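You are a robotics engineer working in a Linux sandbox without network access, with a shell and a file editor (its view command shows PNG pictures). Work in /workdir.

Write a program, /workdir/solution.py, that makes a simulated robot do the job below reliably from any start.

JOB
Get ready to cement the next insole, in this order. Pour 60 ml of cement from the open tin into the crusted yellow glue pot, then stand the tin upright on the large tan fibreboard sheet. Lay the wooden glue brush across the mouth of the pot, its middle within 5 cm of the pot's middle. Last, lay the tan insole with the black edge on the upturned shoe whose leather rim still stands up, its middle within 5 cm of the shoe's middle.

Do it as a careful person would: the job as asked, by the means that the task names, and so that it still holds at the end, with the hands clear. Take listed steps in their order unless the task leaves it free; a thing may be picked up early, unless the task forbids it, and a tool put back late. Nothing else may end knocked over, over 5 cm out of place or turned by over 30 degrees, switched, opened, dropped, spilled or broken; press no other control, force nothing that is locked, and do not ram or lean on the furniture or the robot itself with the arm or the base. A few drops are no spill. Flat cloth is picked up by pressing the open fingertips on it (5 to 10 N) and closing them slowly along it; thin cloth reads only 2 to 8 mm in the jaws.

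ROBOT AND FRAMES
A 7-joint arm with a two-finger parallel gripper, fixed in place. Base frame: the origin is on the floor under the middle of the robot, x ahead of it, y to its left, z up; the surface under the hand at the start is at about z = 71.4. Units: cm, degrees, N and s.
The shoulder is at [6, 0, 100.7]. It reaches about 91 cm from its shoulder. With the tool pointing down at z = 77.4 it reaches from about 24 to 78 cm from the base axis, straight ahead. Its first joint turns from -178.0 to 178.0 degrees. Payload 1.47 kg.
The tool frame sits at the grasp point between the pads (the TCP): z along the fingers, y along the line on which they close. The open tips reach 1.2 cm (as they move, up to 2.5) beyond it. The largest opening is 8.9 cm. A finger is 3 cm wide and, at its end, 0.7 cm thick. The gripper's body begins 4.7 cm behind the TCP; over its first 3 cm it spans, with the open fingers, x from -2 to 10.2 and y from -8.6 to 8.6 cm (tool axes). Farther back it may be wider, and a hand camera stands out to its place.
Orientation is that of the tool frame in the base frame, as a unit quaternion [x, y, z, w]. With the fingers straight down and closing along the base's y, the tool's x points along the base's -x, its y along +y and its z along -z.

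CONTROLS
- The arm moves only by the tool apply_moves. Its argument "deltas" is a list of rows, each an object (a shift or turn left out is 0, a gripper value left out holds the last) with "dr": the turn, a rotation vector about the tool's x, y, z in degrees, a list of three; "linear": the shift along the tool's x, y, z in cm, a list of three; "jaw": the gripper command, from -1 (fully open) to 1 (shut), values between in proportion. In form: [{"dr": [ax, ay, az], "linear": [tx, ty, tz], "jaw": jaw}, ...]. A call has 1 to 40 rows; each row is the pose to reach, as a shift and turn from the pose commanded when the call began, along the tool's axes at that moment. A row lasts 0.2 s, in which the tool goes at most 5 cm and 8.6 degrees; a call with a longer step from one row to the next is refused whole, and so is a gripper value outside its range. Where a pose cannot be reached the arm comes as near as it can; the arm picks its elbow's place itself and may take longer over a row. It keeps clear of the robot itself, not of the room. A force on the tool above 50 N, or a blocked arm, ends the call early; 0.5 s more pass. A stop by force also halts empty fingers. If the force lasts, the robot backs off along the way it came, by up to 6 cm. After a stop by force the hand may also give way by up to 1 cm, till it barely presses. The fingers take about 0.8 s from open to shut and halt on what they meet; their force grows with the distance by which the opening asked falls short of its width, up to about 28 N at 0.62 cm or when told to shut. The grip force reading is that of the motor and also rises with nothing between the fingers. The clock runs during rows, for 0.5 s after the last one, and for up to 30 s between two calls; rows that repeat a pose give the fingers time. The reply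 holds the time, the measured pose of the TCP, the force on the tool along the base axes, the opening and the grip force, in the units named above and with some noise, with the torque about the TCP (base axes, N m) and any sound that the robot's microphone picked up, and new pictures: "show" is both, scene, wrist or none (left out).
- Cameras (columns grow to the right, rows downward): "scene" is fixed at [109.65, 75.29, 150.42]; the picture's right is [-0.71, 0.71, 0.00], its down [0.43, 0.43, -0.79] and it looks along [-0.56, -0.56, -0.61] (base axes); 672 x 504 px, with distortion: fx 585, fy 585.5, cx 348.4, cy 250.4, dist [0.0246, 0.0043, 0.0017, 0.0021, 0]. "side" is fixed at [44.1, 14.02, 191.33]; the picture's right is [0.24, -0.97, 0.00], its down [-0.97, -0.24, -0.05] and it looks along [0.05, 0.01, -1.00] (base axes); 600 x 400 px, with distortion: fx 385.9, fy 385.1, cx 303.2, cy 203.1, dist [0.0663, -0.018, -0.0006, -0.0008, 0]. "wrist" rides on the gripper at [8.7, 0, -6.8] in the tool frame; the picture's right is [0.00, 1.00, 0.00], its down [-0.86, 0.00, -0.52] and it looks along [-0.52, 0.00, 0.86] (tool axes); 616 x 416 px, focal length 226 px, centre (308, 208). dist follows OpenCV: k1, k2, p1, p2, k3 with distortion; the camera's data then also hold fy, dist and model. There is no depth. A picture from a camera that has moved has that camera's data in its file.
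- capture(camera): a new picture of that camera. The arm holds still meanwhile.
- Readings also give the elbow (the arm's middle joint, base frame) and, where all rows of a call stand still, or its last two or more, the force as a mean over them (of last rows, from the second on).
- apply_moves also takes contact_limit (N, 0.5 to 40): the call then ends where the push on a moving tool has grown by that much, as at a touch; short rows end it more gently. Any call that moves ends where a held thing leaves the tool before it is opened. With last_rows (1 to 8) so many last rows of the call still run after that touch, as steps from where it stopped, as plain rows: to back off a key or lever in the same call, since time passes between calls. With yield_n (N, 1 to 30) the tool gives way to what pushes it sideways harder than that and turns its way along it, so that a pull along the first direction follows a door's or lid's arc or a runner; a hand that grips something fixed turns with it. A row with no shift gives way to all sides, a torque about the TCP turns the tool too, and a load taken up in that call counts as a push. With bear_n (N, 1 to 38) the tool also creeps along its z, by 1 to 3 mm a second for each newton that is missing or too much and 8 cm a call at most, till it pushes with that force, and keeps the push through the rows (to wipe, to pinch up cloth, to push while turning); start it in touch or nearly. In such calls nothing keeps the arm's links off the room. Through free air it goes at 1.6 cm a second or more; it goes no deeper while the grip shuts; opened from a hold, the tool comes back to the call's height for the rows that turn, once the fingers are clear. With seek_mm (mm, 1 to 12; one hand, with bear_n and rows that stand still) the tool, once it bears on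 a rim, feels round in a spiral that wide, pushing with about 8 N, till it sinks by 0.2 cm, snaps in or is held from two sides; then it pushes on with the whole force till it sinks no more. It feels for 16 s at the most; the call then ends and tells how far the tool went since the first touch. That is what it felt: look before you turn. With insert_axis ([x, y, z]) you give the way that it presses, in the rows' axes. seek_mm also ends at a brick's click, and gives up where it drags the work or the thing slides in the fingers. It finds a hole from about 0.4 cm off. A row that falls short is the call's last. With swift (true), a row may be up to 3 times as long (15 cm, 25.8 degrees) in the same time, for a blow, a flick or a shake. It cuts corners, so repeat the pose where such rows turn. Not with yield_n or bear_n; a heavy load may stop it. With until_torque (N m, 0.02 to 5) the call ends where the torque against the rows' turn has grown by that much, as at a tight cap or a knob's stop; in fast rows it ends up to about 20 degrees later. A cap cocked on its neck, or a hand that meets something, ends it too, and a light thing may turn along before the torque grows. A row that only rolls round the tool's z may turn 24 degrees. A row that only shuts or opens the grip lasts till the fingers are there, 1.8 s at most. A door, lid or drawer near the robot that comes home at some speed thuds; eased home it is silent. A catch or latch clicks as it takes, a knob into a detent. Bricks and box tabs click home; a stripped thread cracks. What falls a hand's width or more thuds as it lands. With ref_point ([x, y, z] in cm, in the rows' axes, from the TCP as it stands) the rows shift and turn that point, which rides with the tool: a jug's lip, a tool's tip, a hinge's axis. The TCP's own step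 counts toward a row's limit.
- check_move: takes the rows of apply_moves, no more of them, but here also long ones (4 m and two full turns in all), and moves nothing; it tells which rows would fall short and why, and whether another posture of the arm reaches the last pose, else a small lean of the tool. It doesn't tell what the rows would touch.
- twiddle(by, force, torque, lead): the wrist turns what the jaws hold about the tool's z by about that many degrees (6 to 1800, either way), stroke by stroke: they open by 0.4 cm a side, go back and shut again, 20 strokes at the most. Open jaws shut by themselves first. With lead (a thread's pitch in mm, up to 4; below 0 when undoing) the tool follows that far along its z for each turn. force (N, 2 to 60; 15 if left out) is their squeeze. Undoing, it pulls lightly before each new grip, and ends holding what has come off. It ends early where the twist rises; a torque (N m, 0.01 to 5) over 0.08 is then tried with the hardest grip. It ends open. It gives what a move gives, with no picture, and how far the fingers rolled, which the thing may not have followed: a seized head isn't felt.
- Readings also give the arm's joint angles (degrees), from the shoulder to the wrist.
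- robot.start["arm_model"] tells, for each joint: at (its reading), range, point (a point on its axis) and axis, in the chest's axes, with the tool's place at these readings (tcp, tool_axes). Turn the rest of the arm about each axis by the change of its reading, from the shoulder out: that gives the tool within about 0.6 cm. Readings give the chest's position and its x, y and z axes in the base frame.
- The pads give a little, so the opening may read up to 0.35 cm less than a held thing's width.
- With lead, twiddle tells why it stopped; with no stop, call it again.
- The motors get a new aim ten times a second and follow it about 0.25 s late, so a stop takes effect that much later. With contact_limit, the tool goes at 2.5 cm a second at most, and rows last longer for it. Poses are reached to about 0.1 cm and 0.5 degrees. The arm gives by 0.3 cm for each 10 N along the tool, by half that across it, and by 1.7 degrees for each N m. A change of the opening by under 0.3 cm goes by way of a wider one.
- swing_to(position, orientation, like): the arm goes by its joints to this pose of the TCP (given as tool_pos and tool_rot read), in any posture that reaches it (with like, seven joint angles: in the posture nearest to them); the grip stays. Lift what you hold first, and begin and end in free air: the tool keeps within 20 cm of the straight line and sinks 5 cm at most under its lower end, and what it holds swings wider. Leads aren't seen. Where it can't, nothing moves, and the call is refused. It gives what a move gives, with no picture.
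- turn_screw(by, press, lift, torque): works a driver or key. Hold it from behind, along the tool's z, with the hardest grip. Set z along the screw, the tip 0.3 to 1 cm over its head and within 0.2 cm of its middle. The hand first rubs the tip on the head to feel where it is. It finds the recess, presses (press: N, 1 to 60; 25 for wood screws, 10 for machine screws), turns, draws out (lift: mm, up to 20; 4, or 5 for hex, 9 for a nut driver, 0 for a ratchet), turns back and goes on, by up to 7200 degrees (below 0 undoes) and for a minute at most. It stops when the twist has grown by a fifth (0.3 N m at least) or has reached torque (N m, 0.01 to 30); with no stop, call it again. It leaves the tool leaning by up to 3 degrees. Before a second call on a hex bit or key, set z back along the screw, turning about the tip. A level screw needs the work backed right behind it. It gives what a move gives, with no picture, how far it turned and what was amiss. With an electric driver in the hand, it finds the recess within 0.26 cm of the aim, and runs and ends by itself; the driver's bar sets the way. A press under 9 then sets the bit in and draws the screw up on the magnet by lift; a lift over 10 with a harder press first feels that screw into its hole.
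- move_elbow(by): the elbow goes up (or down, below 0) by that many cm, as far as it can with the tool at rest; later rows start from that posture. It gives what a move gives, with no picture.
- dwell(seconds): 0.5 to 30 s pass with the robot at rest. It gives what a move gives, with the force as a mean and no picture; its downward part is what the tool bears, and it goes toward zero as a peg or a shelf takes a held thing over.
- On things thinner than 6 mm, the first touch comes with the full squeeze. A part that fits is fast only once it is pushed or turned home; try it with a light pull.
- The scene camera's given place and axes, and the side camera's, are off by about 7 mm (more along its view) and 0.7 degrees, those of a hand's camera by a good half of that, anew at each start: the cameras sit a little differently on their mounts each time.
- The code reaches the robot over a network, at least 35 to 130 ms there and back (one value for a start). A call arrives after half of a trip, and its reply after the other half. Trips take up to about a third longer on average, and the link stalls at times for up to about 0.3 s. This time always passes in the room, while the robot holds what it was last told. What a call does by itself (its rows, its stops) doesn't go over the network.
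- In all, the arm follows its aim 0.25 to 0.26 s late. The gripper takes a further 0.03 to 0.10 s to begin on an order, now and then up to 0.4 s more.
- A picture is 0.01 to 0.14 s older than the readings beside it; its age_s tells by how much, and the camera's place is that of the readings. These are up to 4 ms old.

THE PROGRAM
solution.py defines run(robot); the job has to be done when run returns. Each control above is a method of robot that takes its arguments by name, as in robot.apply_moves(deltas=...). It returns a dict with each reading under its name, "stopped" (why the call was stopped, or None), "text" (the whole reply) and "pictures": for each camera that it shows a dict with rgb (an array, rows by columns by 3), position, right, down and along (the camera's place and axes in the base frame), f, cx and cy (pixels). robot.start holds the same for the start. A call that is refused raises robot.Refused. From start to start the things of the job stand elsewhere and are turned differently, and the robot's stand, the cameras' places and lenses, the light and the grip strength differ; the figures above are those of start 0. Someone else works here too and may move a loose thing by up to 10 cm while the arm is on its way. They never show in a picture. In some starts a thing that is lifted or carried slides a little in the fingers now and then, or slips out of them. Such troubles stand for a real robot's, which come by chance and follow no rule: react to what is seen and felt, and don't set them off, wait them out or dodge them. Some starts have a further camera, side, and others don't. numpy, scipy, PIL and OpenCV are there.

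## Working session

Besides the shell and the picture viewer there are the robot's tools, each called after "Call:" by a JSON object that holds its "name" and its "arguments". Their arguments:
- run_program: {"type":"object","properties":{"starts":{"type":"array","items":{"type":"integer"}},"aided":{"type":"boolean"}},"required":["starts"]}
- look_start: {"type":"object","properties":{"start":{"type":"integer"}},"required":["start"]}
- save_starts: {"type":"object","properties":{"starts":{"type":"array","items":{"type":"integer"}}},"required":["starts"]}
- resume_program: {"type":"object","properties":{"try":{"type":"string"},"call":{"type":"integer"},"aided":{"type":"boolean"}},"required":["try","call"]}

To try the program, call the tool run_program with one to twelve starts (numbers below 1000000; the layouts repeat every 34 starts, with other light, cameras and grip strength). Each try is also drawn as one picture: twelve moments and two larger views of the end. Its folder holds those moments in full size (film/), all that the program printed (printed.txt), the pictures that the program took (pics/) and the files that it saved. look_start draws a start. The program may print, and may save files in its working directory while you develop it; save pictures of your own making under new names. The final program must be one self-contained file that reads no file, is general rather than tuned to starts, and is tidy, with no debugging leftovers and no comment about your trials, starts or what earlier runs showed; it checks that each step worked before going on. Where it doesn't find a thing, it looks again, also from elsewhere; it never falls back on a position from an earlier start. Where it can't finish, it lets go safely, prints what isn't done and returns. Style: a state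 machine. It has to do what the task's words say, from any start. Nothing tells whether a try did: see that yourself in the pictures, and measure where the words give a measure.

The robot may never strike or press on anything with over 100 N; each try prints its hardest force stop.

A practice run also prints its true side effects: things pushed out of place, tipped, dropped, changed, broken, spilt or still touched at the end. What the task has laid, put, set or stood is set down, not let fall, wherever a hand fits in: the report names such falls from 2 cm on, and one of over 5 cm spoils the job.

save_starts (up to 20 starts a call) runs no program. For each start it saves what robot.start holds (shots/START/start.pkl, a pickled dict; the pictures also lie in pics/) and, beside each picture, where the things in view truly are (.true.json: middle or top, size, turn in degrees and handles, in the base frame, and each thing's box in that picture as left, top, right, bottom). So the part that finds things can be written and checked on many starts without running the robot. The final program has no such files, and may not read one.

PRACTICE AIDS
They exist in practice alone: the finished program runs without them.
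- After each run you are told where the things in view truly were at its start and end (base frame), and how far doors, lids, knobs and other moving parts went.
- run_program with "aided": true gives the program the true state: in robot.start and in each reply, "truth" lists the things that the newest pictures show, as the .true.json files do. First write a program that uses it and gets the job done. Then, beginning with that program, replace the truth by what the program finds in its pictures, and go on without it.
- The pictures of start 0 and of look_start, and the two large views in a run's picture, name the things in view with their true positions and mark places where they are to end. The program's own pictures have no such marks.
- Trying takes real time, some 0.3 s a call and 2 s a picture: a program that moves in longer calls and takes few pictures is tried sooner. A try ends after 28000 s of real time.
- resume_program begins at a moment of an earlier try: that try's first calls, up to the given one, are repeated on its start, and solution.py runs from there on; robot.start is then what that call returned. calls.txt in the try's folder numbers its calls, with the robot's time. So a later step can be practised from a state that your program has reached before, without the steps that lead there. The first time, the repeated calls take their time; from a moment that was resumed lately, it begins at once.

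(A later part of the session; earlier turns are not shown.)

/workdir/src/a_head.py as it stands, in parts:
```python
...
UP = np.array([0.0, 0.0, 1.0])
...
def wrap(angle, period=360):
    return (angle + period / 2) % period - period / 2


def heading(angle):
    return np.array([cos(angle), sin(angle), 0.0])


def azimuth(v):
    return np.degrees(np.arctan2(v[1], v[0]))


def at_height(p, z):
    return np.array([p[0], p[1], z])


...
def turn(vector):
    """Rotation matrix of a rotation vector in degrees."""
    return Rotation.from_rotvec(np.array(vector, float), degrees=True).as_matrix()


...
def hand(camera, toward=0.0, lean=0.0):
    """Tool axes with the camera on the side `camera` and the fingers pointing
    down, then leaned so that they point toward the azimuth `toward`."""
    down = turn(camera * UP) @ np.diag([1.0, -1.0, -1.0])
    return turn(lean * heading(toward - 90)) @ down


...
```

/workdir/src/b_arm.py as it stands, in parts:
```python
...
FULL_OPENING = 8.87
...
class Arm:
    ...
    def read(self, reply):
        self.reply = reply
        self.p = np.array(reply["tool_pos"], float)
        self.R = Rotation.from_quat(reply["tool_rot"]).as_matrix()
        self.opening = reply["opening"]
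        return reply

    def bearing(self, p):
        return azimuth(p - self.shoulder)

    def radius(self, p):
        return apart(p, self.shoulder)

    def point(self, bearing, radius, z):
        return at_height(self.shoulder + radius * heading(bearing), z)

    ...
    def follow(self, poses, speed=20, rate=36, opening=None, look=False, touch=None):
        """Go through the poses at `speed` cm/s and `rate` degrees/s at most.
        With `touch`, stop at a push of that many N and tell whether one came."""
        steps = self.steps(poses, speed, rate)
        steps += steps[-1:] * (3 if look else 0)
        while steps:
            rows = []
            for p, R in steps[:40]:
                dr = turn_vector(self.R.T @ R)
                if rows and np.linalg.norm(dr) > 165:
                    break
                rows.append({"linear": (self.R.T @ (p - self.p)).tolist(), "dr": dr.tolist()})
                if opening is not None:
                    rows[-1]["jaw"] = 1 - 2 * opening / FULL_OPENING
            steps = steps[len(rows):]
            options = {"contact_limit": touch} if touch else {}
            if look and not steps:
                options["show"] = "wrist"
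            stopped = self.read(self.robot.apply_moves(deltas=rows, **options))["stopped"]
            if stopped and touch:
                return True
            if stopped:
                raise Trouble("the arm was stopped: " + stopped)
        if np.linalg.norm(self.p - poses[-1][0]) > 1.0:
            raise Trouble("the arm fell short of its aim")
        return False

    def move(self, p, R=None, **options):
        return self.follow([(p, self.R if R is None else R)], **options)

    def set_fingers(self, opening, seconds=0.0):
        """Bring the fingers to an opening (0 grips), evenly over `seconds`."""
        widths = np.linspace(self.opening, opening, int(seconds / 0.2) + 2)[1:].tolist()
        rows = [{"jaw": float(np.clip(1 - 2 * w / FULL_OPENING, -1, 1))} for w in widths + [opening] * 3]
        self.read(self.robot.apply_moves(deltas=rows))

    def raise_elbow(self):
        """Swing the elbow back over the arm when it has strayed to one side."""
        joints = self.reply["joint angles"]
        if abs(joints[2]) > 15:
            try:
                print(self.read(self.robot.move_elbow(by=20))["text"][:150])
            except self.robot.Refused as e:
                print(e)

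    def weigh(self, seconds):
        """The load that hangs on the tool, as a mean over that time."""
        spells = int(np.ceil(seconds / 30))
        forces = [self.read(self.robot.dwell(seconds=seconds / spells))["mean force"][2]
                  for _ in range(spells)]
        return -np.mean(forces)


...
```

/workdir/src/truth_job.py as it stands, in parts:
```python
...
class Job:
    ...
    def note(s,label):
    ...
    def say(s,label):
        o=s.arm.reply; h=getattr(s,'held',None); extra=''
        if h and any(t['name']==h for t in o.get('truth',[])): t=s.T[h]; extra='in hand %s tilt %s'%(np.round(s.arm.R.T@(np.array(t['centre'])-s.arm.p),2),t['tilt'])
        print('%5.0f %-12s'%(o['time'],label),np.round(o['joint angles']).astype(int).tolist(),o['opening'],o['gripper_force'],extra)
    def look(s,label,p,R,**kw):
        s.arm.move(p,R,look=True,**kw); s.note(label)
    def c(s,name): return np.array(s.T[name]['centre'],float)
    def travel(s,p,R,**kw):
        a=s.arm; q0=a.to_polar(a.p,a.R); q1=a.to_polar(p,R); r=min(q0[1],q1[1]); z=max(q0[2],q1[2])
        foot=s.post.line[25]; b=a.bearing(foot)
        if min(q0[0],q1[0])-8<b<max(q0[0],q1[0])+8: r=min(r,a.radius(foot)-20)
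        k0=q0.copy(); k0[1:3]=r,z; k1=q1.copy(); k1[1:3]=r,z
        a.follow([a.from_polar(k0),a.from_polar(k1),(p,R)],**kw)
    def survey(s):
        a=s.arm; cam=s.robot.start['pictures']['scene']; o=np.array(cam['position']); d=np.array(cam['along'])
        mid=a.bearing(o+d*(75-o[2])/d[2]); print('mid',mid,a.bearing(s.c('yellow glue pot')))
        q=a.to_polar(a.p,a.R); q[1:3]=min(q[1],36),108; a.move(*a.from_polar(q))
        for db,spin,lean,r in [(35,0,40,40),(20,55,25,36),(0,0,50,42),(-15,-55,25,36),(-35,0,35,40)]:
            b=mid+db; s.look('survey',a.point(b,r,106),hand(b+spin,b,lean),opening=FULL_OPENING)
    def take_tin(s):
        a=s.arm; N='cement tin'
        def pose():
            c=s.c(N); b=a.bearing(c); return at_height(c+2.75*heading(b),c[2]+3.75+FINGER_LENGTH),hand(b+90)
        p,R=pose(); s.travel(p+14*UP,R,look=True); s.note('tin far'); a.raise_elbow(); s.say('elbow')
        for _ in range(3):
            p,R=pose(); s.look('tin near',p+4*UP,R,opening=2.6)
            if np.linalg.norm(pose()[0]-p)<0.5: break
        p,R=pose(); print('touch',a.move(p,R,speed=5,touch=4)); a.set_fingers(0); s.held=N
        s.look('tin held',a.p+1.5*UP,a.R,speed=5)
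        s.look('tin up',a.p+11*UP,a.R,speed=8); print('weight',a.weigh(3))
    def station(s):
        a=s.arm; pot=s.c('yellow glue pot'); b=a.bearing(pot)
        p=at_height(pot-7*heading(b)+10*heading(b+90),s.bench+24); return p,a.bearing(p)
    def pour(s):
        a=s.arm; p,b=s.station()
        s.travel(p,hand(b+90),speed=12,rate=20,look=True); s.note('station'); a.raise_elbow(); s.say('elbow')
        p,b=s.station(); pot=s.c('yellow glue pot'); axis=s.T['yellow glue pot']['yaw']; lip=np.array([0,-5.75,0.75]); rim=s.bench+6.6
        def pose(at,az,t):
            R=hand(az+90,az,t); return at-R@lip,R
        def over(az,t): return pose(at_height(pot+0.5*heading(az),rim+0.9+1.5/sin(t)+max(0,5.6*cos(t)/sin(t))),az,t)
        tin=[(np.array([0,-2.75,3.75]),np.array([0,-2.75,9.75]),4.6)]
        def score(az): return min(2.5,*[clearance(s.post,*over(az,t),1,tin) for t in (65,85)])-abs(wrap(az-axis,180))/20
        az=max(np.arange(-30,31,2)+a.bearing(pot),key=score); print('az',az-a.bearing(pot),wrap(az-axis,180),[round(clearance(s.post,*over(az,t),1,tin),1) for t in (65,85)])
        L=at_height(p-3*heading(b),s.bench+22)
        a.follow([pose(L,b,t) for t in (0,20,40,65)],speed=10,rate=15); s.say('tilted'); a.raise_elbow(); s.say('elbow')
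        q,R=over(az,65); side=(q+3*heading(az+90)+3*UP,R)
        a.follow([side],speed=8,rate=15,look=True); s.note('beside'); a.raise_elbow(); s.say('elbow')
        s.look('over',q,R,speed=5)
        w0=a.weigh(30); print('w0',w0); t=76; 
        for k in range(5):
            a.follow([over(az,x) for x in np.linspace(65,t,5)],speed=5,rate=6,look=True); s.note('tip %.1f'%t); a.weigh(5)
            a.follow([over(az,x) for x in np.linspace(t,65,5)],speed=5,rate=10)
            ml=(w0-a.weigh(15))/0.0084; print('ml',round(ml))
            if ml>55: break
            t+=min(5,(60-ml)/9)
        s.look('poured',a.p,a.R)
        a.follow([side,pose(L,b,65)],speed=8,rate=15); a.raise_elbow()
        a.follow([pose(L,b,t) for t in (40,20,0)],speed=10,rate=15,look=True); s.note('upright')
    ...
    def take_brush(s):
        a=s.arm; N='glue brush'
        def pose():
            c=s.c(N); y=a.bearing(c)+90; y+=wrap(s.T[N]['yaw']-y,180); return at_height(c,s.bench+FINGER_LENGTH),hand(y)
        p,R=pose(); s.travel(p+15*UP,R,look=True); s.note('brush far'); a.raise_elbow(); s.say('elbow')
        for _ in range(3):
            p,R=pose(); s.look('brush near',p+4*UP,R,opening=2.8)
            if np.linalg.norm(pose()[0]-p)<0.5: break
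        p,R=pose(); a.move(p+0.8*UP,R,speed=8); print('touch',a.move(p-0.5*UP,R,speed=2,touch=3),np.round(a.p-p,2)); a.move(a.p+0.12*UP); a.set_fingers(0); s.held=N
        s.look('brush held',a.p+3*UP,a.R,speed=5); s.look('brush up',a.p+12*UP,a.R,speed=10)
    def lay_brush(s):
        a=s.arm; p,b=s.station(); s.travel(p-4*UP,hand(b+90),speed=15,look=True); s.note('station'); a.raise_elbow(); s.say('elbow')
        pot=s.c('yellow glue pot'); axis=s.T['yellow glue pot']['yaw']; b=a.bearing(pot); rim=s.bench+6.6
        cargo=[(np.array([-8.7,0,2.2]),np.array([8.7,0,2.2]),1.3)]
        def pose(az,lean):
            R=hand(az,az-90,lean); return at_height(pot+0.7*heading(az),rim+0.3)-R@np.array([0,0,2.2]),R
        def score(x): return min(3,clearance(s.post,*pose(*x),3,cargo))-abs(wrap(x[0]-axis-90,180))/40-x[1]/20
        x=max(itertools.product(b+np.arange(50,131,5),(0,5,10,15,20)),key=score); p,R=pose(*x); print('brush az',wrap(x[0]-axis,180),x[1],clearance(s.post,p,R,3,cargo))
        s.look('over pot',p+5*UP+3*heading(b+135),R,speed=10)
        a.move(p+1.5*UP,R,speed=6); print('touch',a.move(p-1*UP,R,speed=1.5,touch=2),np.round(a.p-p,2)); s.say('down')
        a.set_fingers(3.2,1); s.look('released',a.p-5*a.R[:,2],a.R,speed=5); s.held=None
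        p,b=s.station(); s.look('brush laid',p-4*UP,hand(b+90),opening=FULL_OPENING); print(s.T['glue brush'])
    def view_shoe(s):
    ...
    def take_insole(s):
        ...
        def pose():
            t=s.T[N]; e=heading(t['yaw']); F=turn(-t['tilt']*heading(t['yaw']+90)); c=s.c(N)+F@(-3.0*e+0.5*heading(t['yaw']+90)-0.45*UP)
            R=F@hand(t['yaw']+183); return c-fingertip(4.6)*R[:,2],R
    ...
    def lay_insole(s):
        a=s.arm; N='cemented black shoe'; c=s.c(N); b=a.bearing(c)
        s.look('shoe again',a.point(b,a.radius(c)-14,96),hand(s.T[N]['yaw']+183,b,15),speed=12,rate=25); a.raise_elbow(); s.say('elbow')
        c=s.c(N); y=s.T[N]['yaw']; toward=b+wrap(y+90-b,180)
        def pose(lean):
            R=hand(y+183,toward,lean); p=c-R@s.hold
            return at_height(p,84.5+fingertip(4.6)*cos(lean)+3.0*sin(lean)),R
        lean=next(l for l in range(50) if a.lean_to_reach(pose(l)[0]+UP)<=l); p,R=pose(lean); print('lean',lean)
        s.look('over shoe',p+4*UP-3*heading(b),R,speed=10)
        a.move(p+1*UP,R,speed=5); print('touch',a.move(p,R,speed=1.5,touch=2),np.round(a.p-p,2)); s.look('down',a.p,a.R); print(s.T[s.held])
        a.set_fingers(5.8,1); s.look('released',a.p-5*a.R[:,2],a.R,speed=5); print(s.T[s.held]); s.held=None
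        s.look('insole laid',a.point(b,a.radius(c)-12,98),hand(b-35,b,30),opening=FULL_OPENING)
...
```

View /workdir/out/a.png

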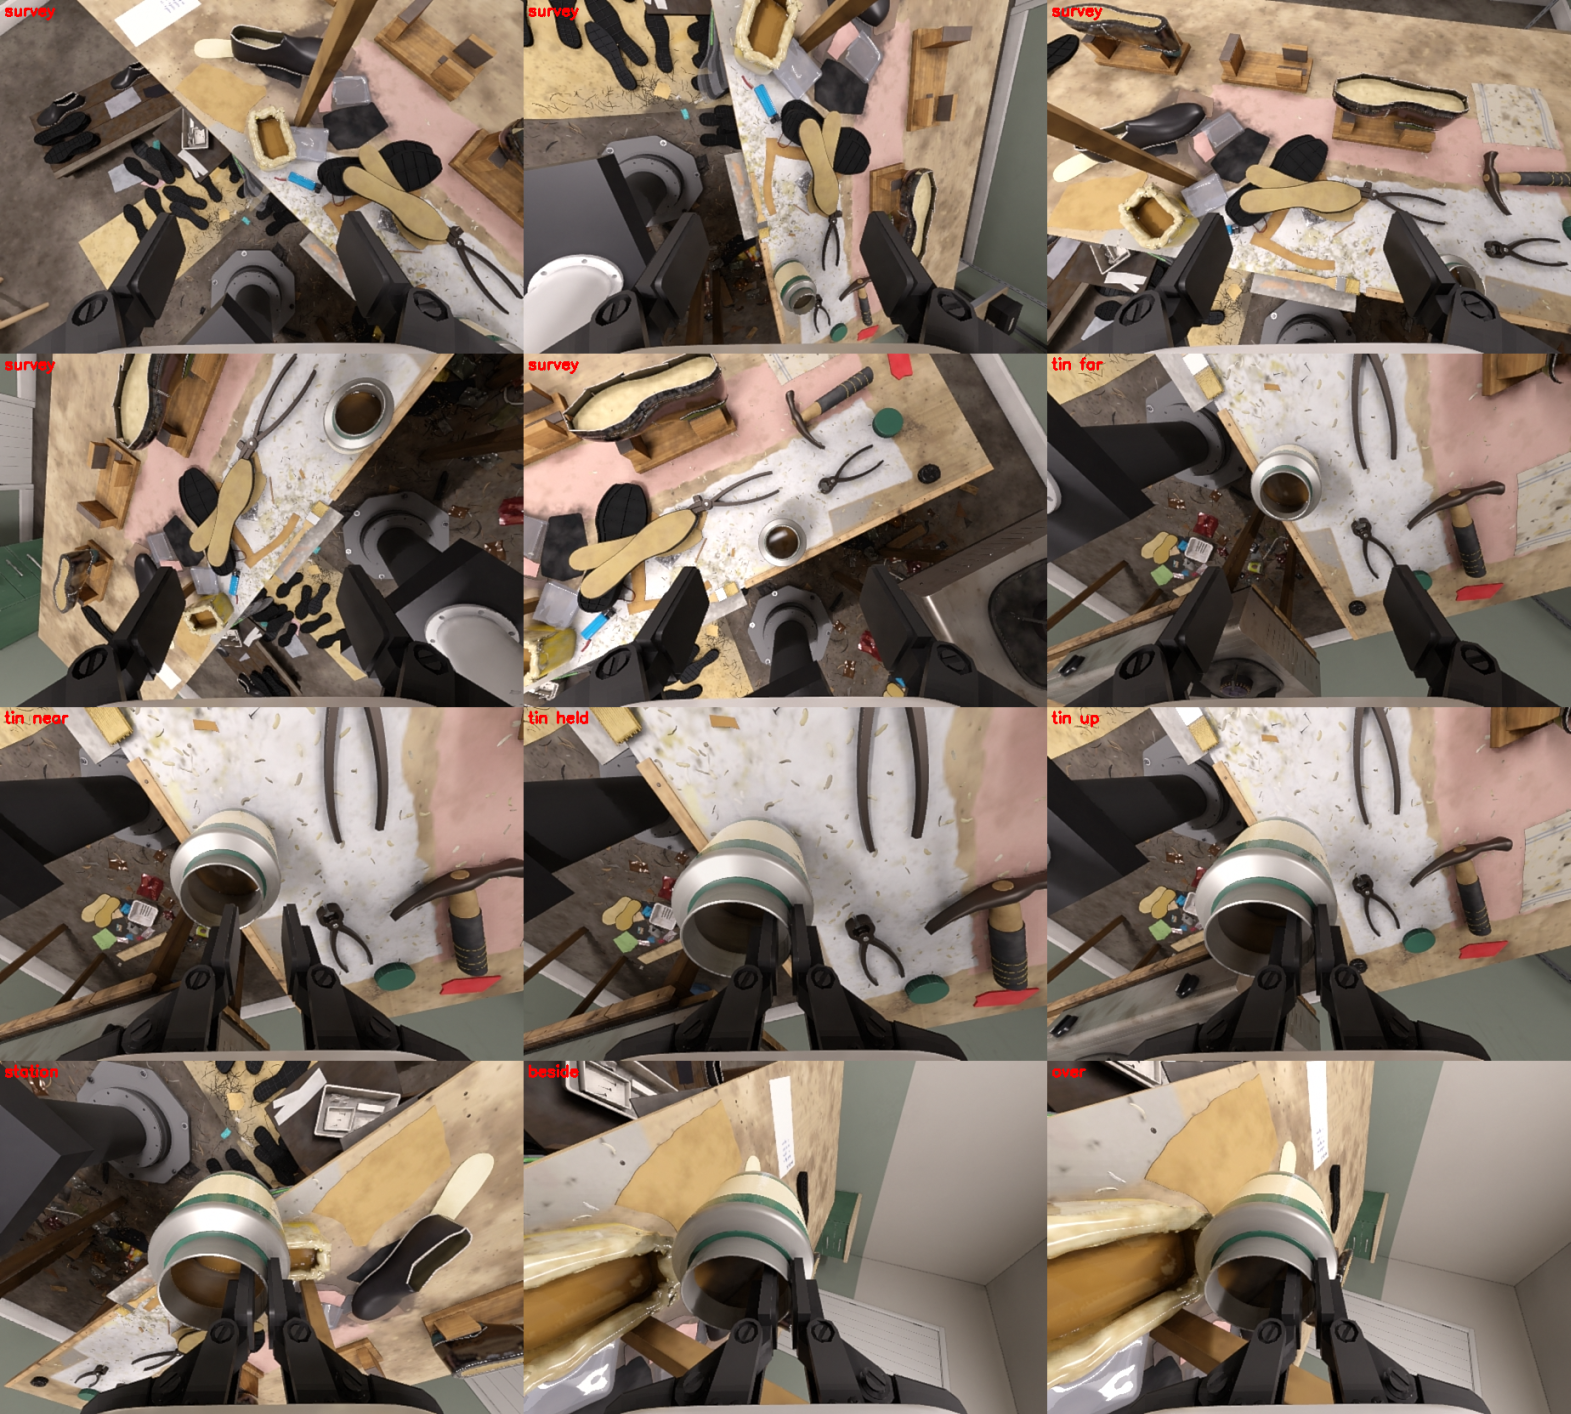

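View /workdir/out/b.png

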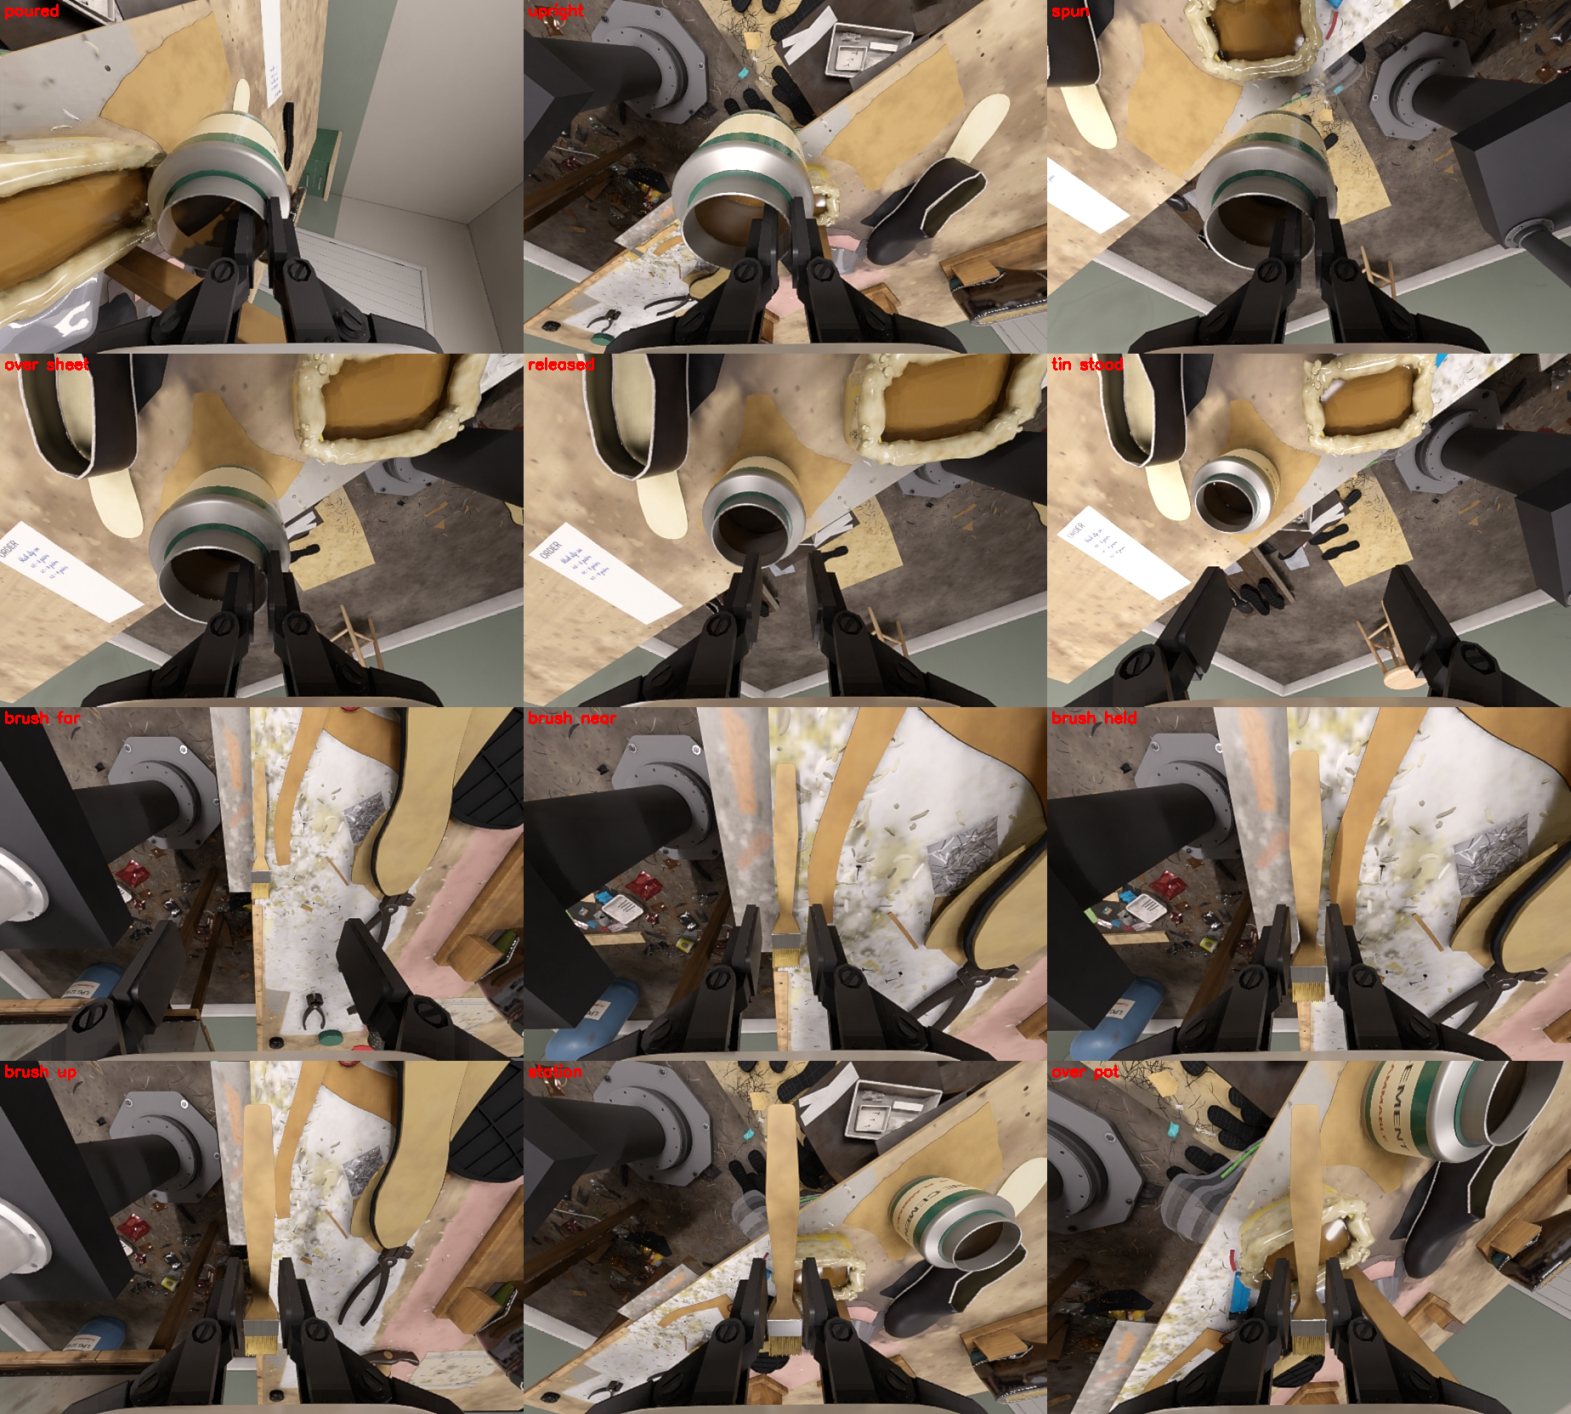

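View /workdir/out/c.png

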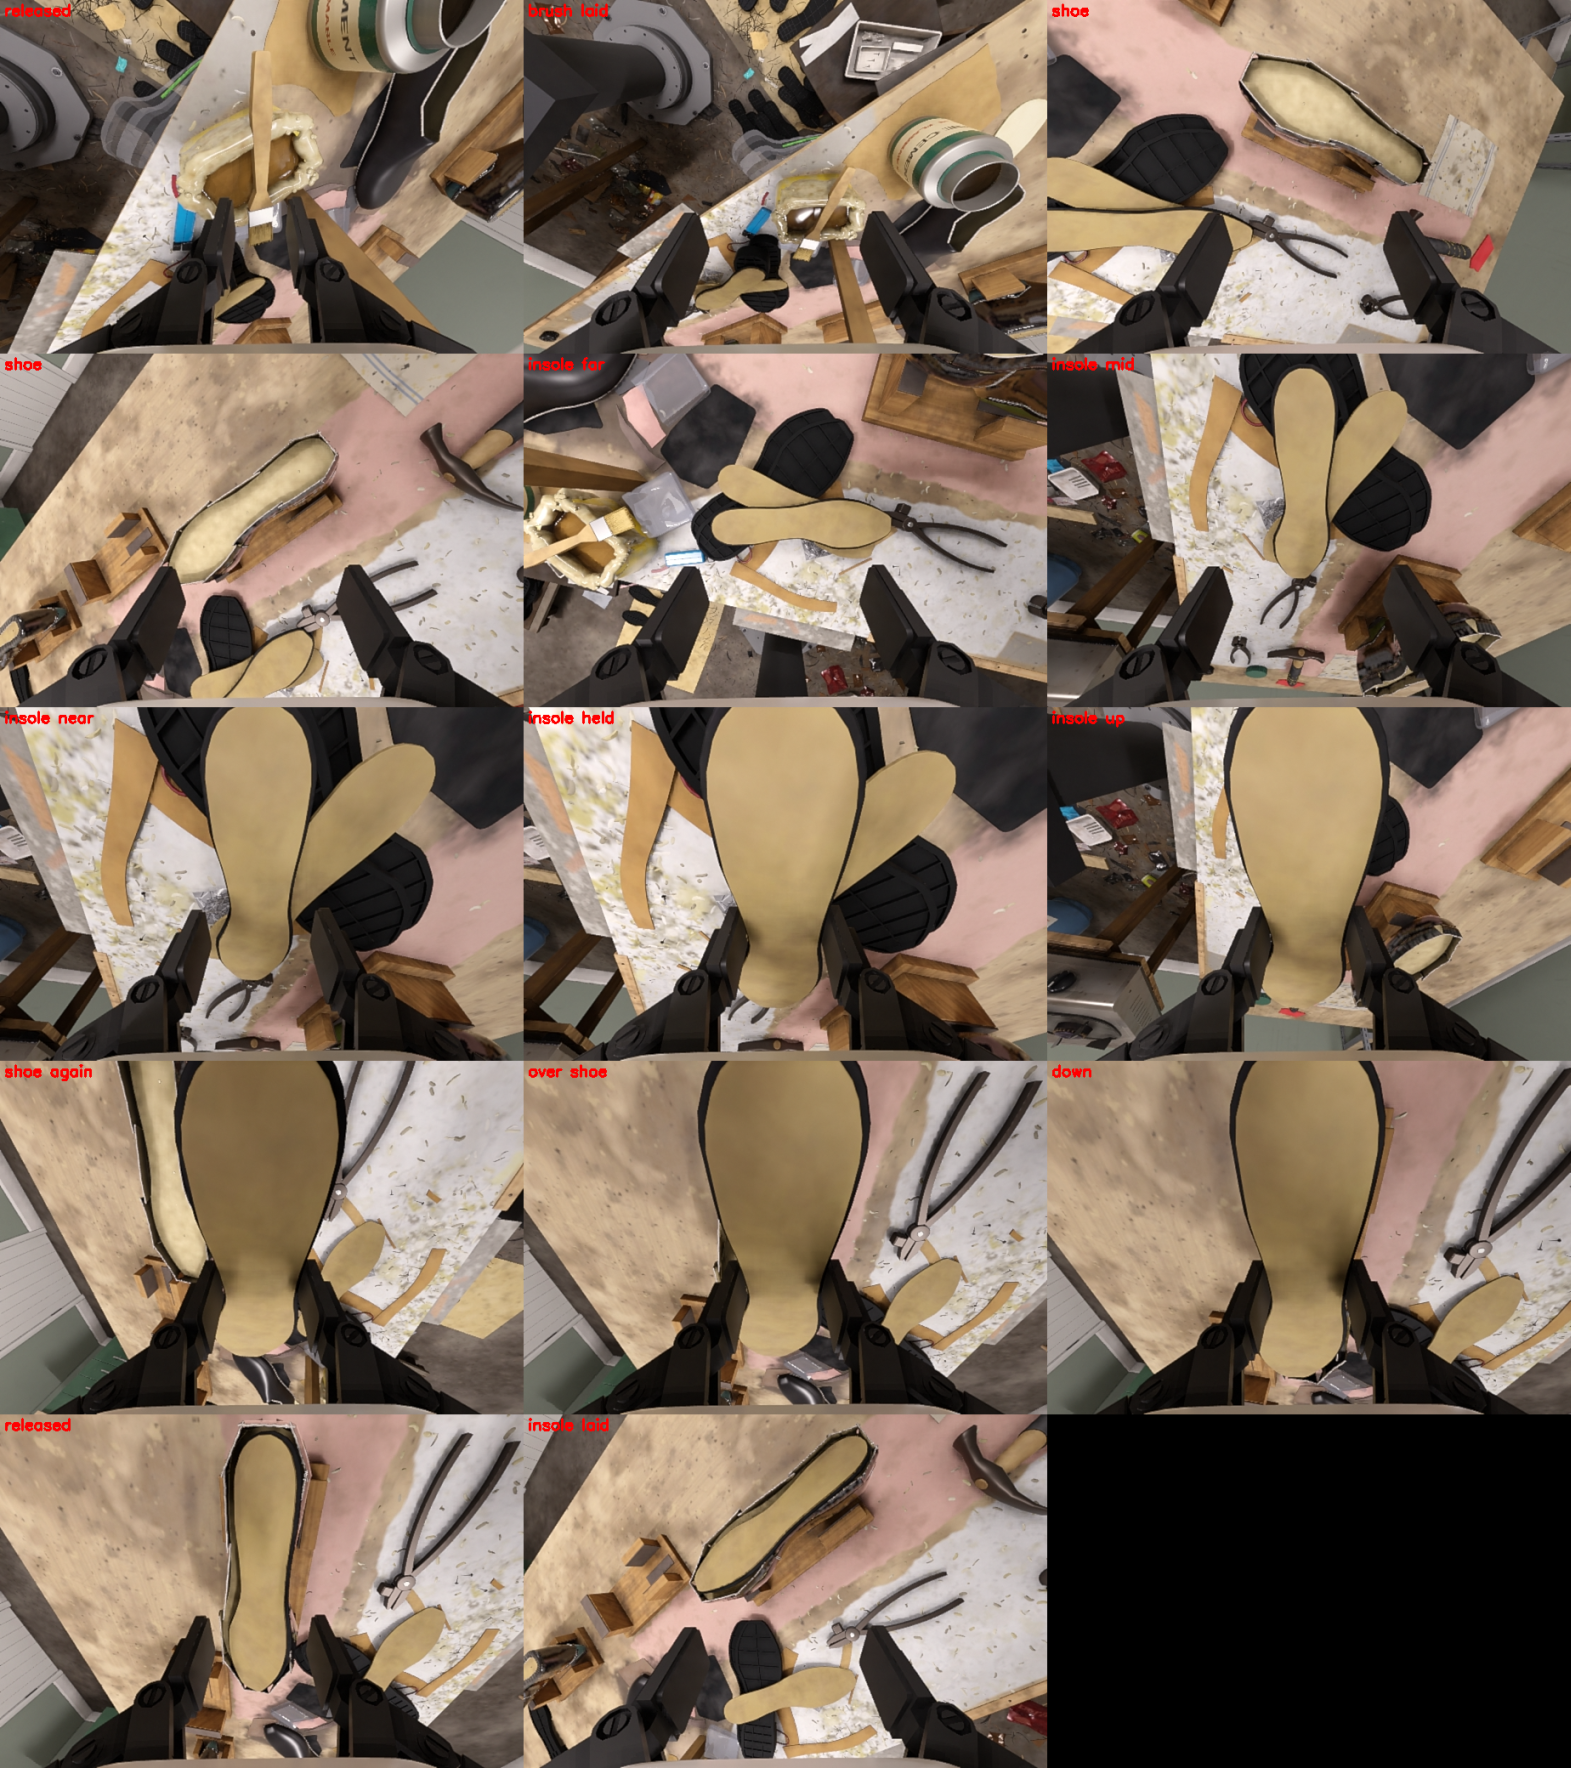

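```bash
cd /workdir; python3 - <<'EOF'
s=open('src/truth_job.py').read()
s=s.replace("F=turn(-t['tilt']*heading(t['yaw']+90))","F=turn(6*heading(t['yaw']+90))")
s=s.replace("R,opening=2.8)","R,opening=3.6)").replace("a.set_fingers(3.2,1)","a.set_fingers(3.6,1)")
s=s.replace("""    def pour(s):
        a=s.arm; p,b=s.station()
        s.travel(p,hand(b+90),speed=12,rate=20,look=True); s.note('station'); a.raise_elbow(); s.say('elbow')
""","""    def view_pot(s,**kw):
        a=s.arm; pot=s.c('yellow glue pot'); b=a.bearing(pot)
        p=at_height(pot-15*heading(b)+1*heading(b+90),s.bench+24); s.travel(p,hand(b+90),look=True,**kw); s.note('pot view')
        p,b=s.station(); s.look('station',p,hand(b+90),**kw); a.raise_elbow()
    def pour(s):
        a=s.arm; s.view_pot(speed=12,rate=20)
""")
s=s.replace("a=s.arm; p,b=s.station(); s.travel(p-4*UP,hand(b+90),speed=15,look=True); s.note('station'); a.raise_elbow(); s.say('elbow')","a=s.arm; s.view_pot(speed=15)")
s=s.replace("s.look('shoe again',a.point(b,a.radius(c)-14,96),hand(s.T[N]['yaw']+183,b,15),speed=12,rate=25)","s.look('shoe again',a.point(b-2,a.radius(c)-18,97),hand(s.T[N]['yaw']+183),speed=12,rate=25)")
s=s.replace("s.look('brush laid',p-4*UP,hand(b+90),opening=FULL_OPENING)","a.move(p,hand(b+90),opening=FULL_OPENING); b=a.bearing(pot); s.look('brush laid',at_height(pot-12*heading(b),s.bench+24),hand(b+10,b,25))")
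s=s.replace("; s.say('elbow')","")
s=s.replace("[(35,0,40,40),(20,55,25,36),(0,0,50,42),(-15,-55,25,36),(-35,0,35,40)]","[(50,0,45,40),(25,50,30,38),(20,-20,45,42),(-5,0,50,42),(-15,-55,25,36),(-35,0,35,40)]")
s=s.replace("w0=a.weigh(30); print('w0',w0); t=76; ","w0=a.weigh(15); print('w0',w0); t=81.5").replace("for k in range(5):","for k in range(1):")
s=s.replace("if h and any(t['name']==h for t in o.get('truth',[]))","if h and o.get('pictures') and any(t['name']==h for t in o.get('truth',[]))").replace("extra='in hand %s tilt %s'%(np.round(s.arm.R.T@(np.array(t['centre'])-s.arm.p),2),t['tilt'])","extra='in hand %s tilt %s yaw %d'%(np.round(s.arm.R.T@(np.array(t['centre'])-s.arm.p),2).tolist(),t['tilt'],wrap(t['yaw']-azimuth(s.arm.R[:,0])))")
open('src/truth_job.py','w').write(s)
s=open('src/b_arm.py').read()
s=s.replace("""                print(self.read(self.robot.move_elbow(by=20))["text"][:150])
            except self.robot.Refused as e:
                print(e)""","""                self.read(self.robot.move_elbow(by=20))
            except self.robot.Refused:
                pass""")
s=s.replace("""            if stopped and touch:
""","""            if stopped: print('STOP', stopped)
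            if stopped and touch:
""")
open('src/b_arm.py','w').write(s)
EOF
cat src/a_head.py src/b_arm.py src/truth_job.py > solution.py
```

```text
(no output)
```

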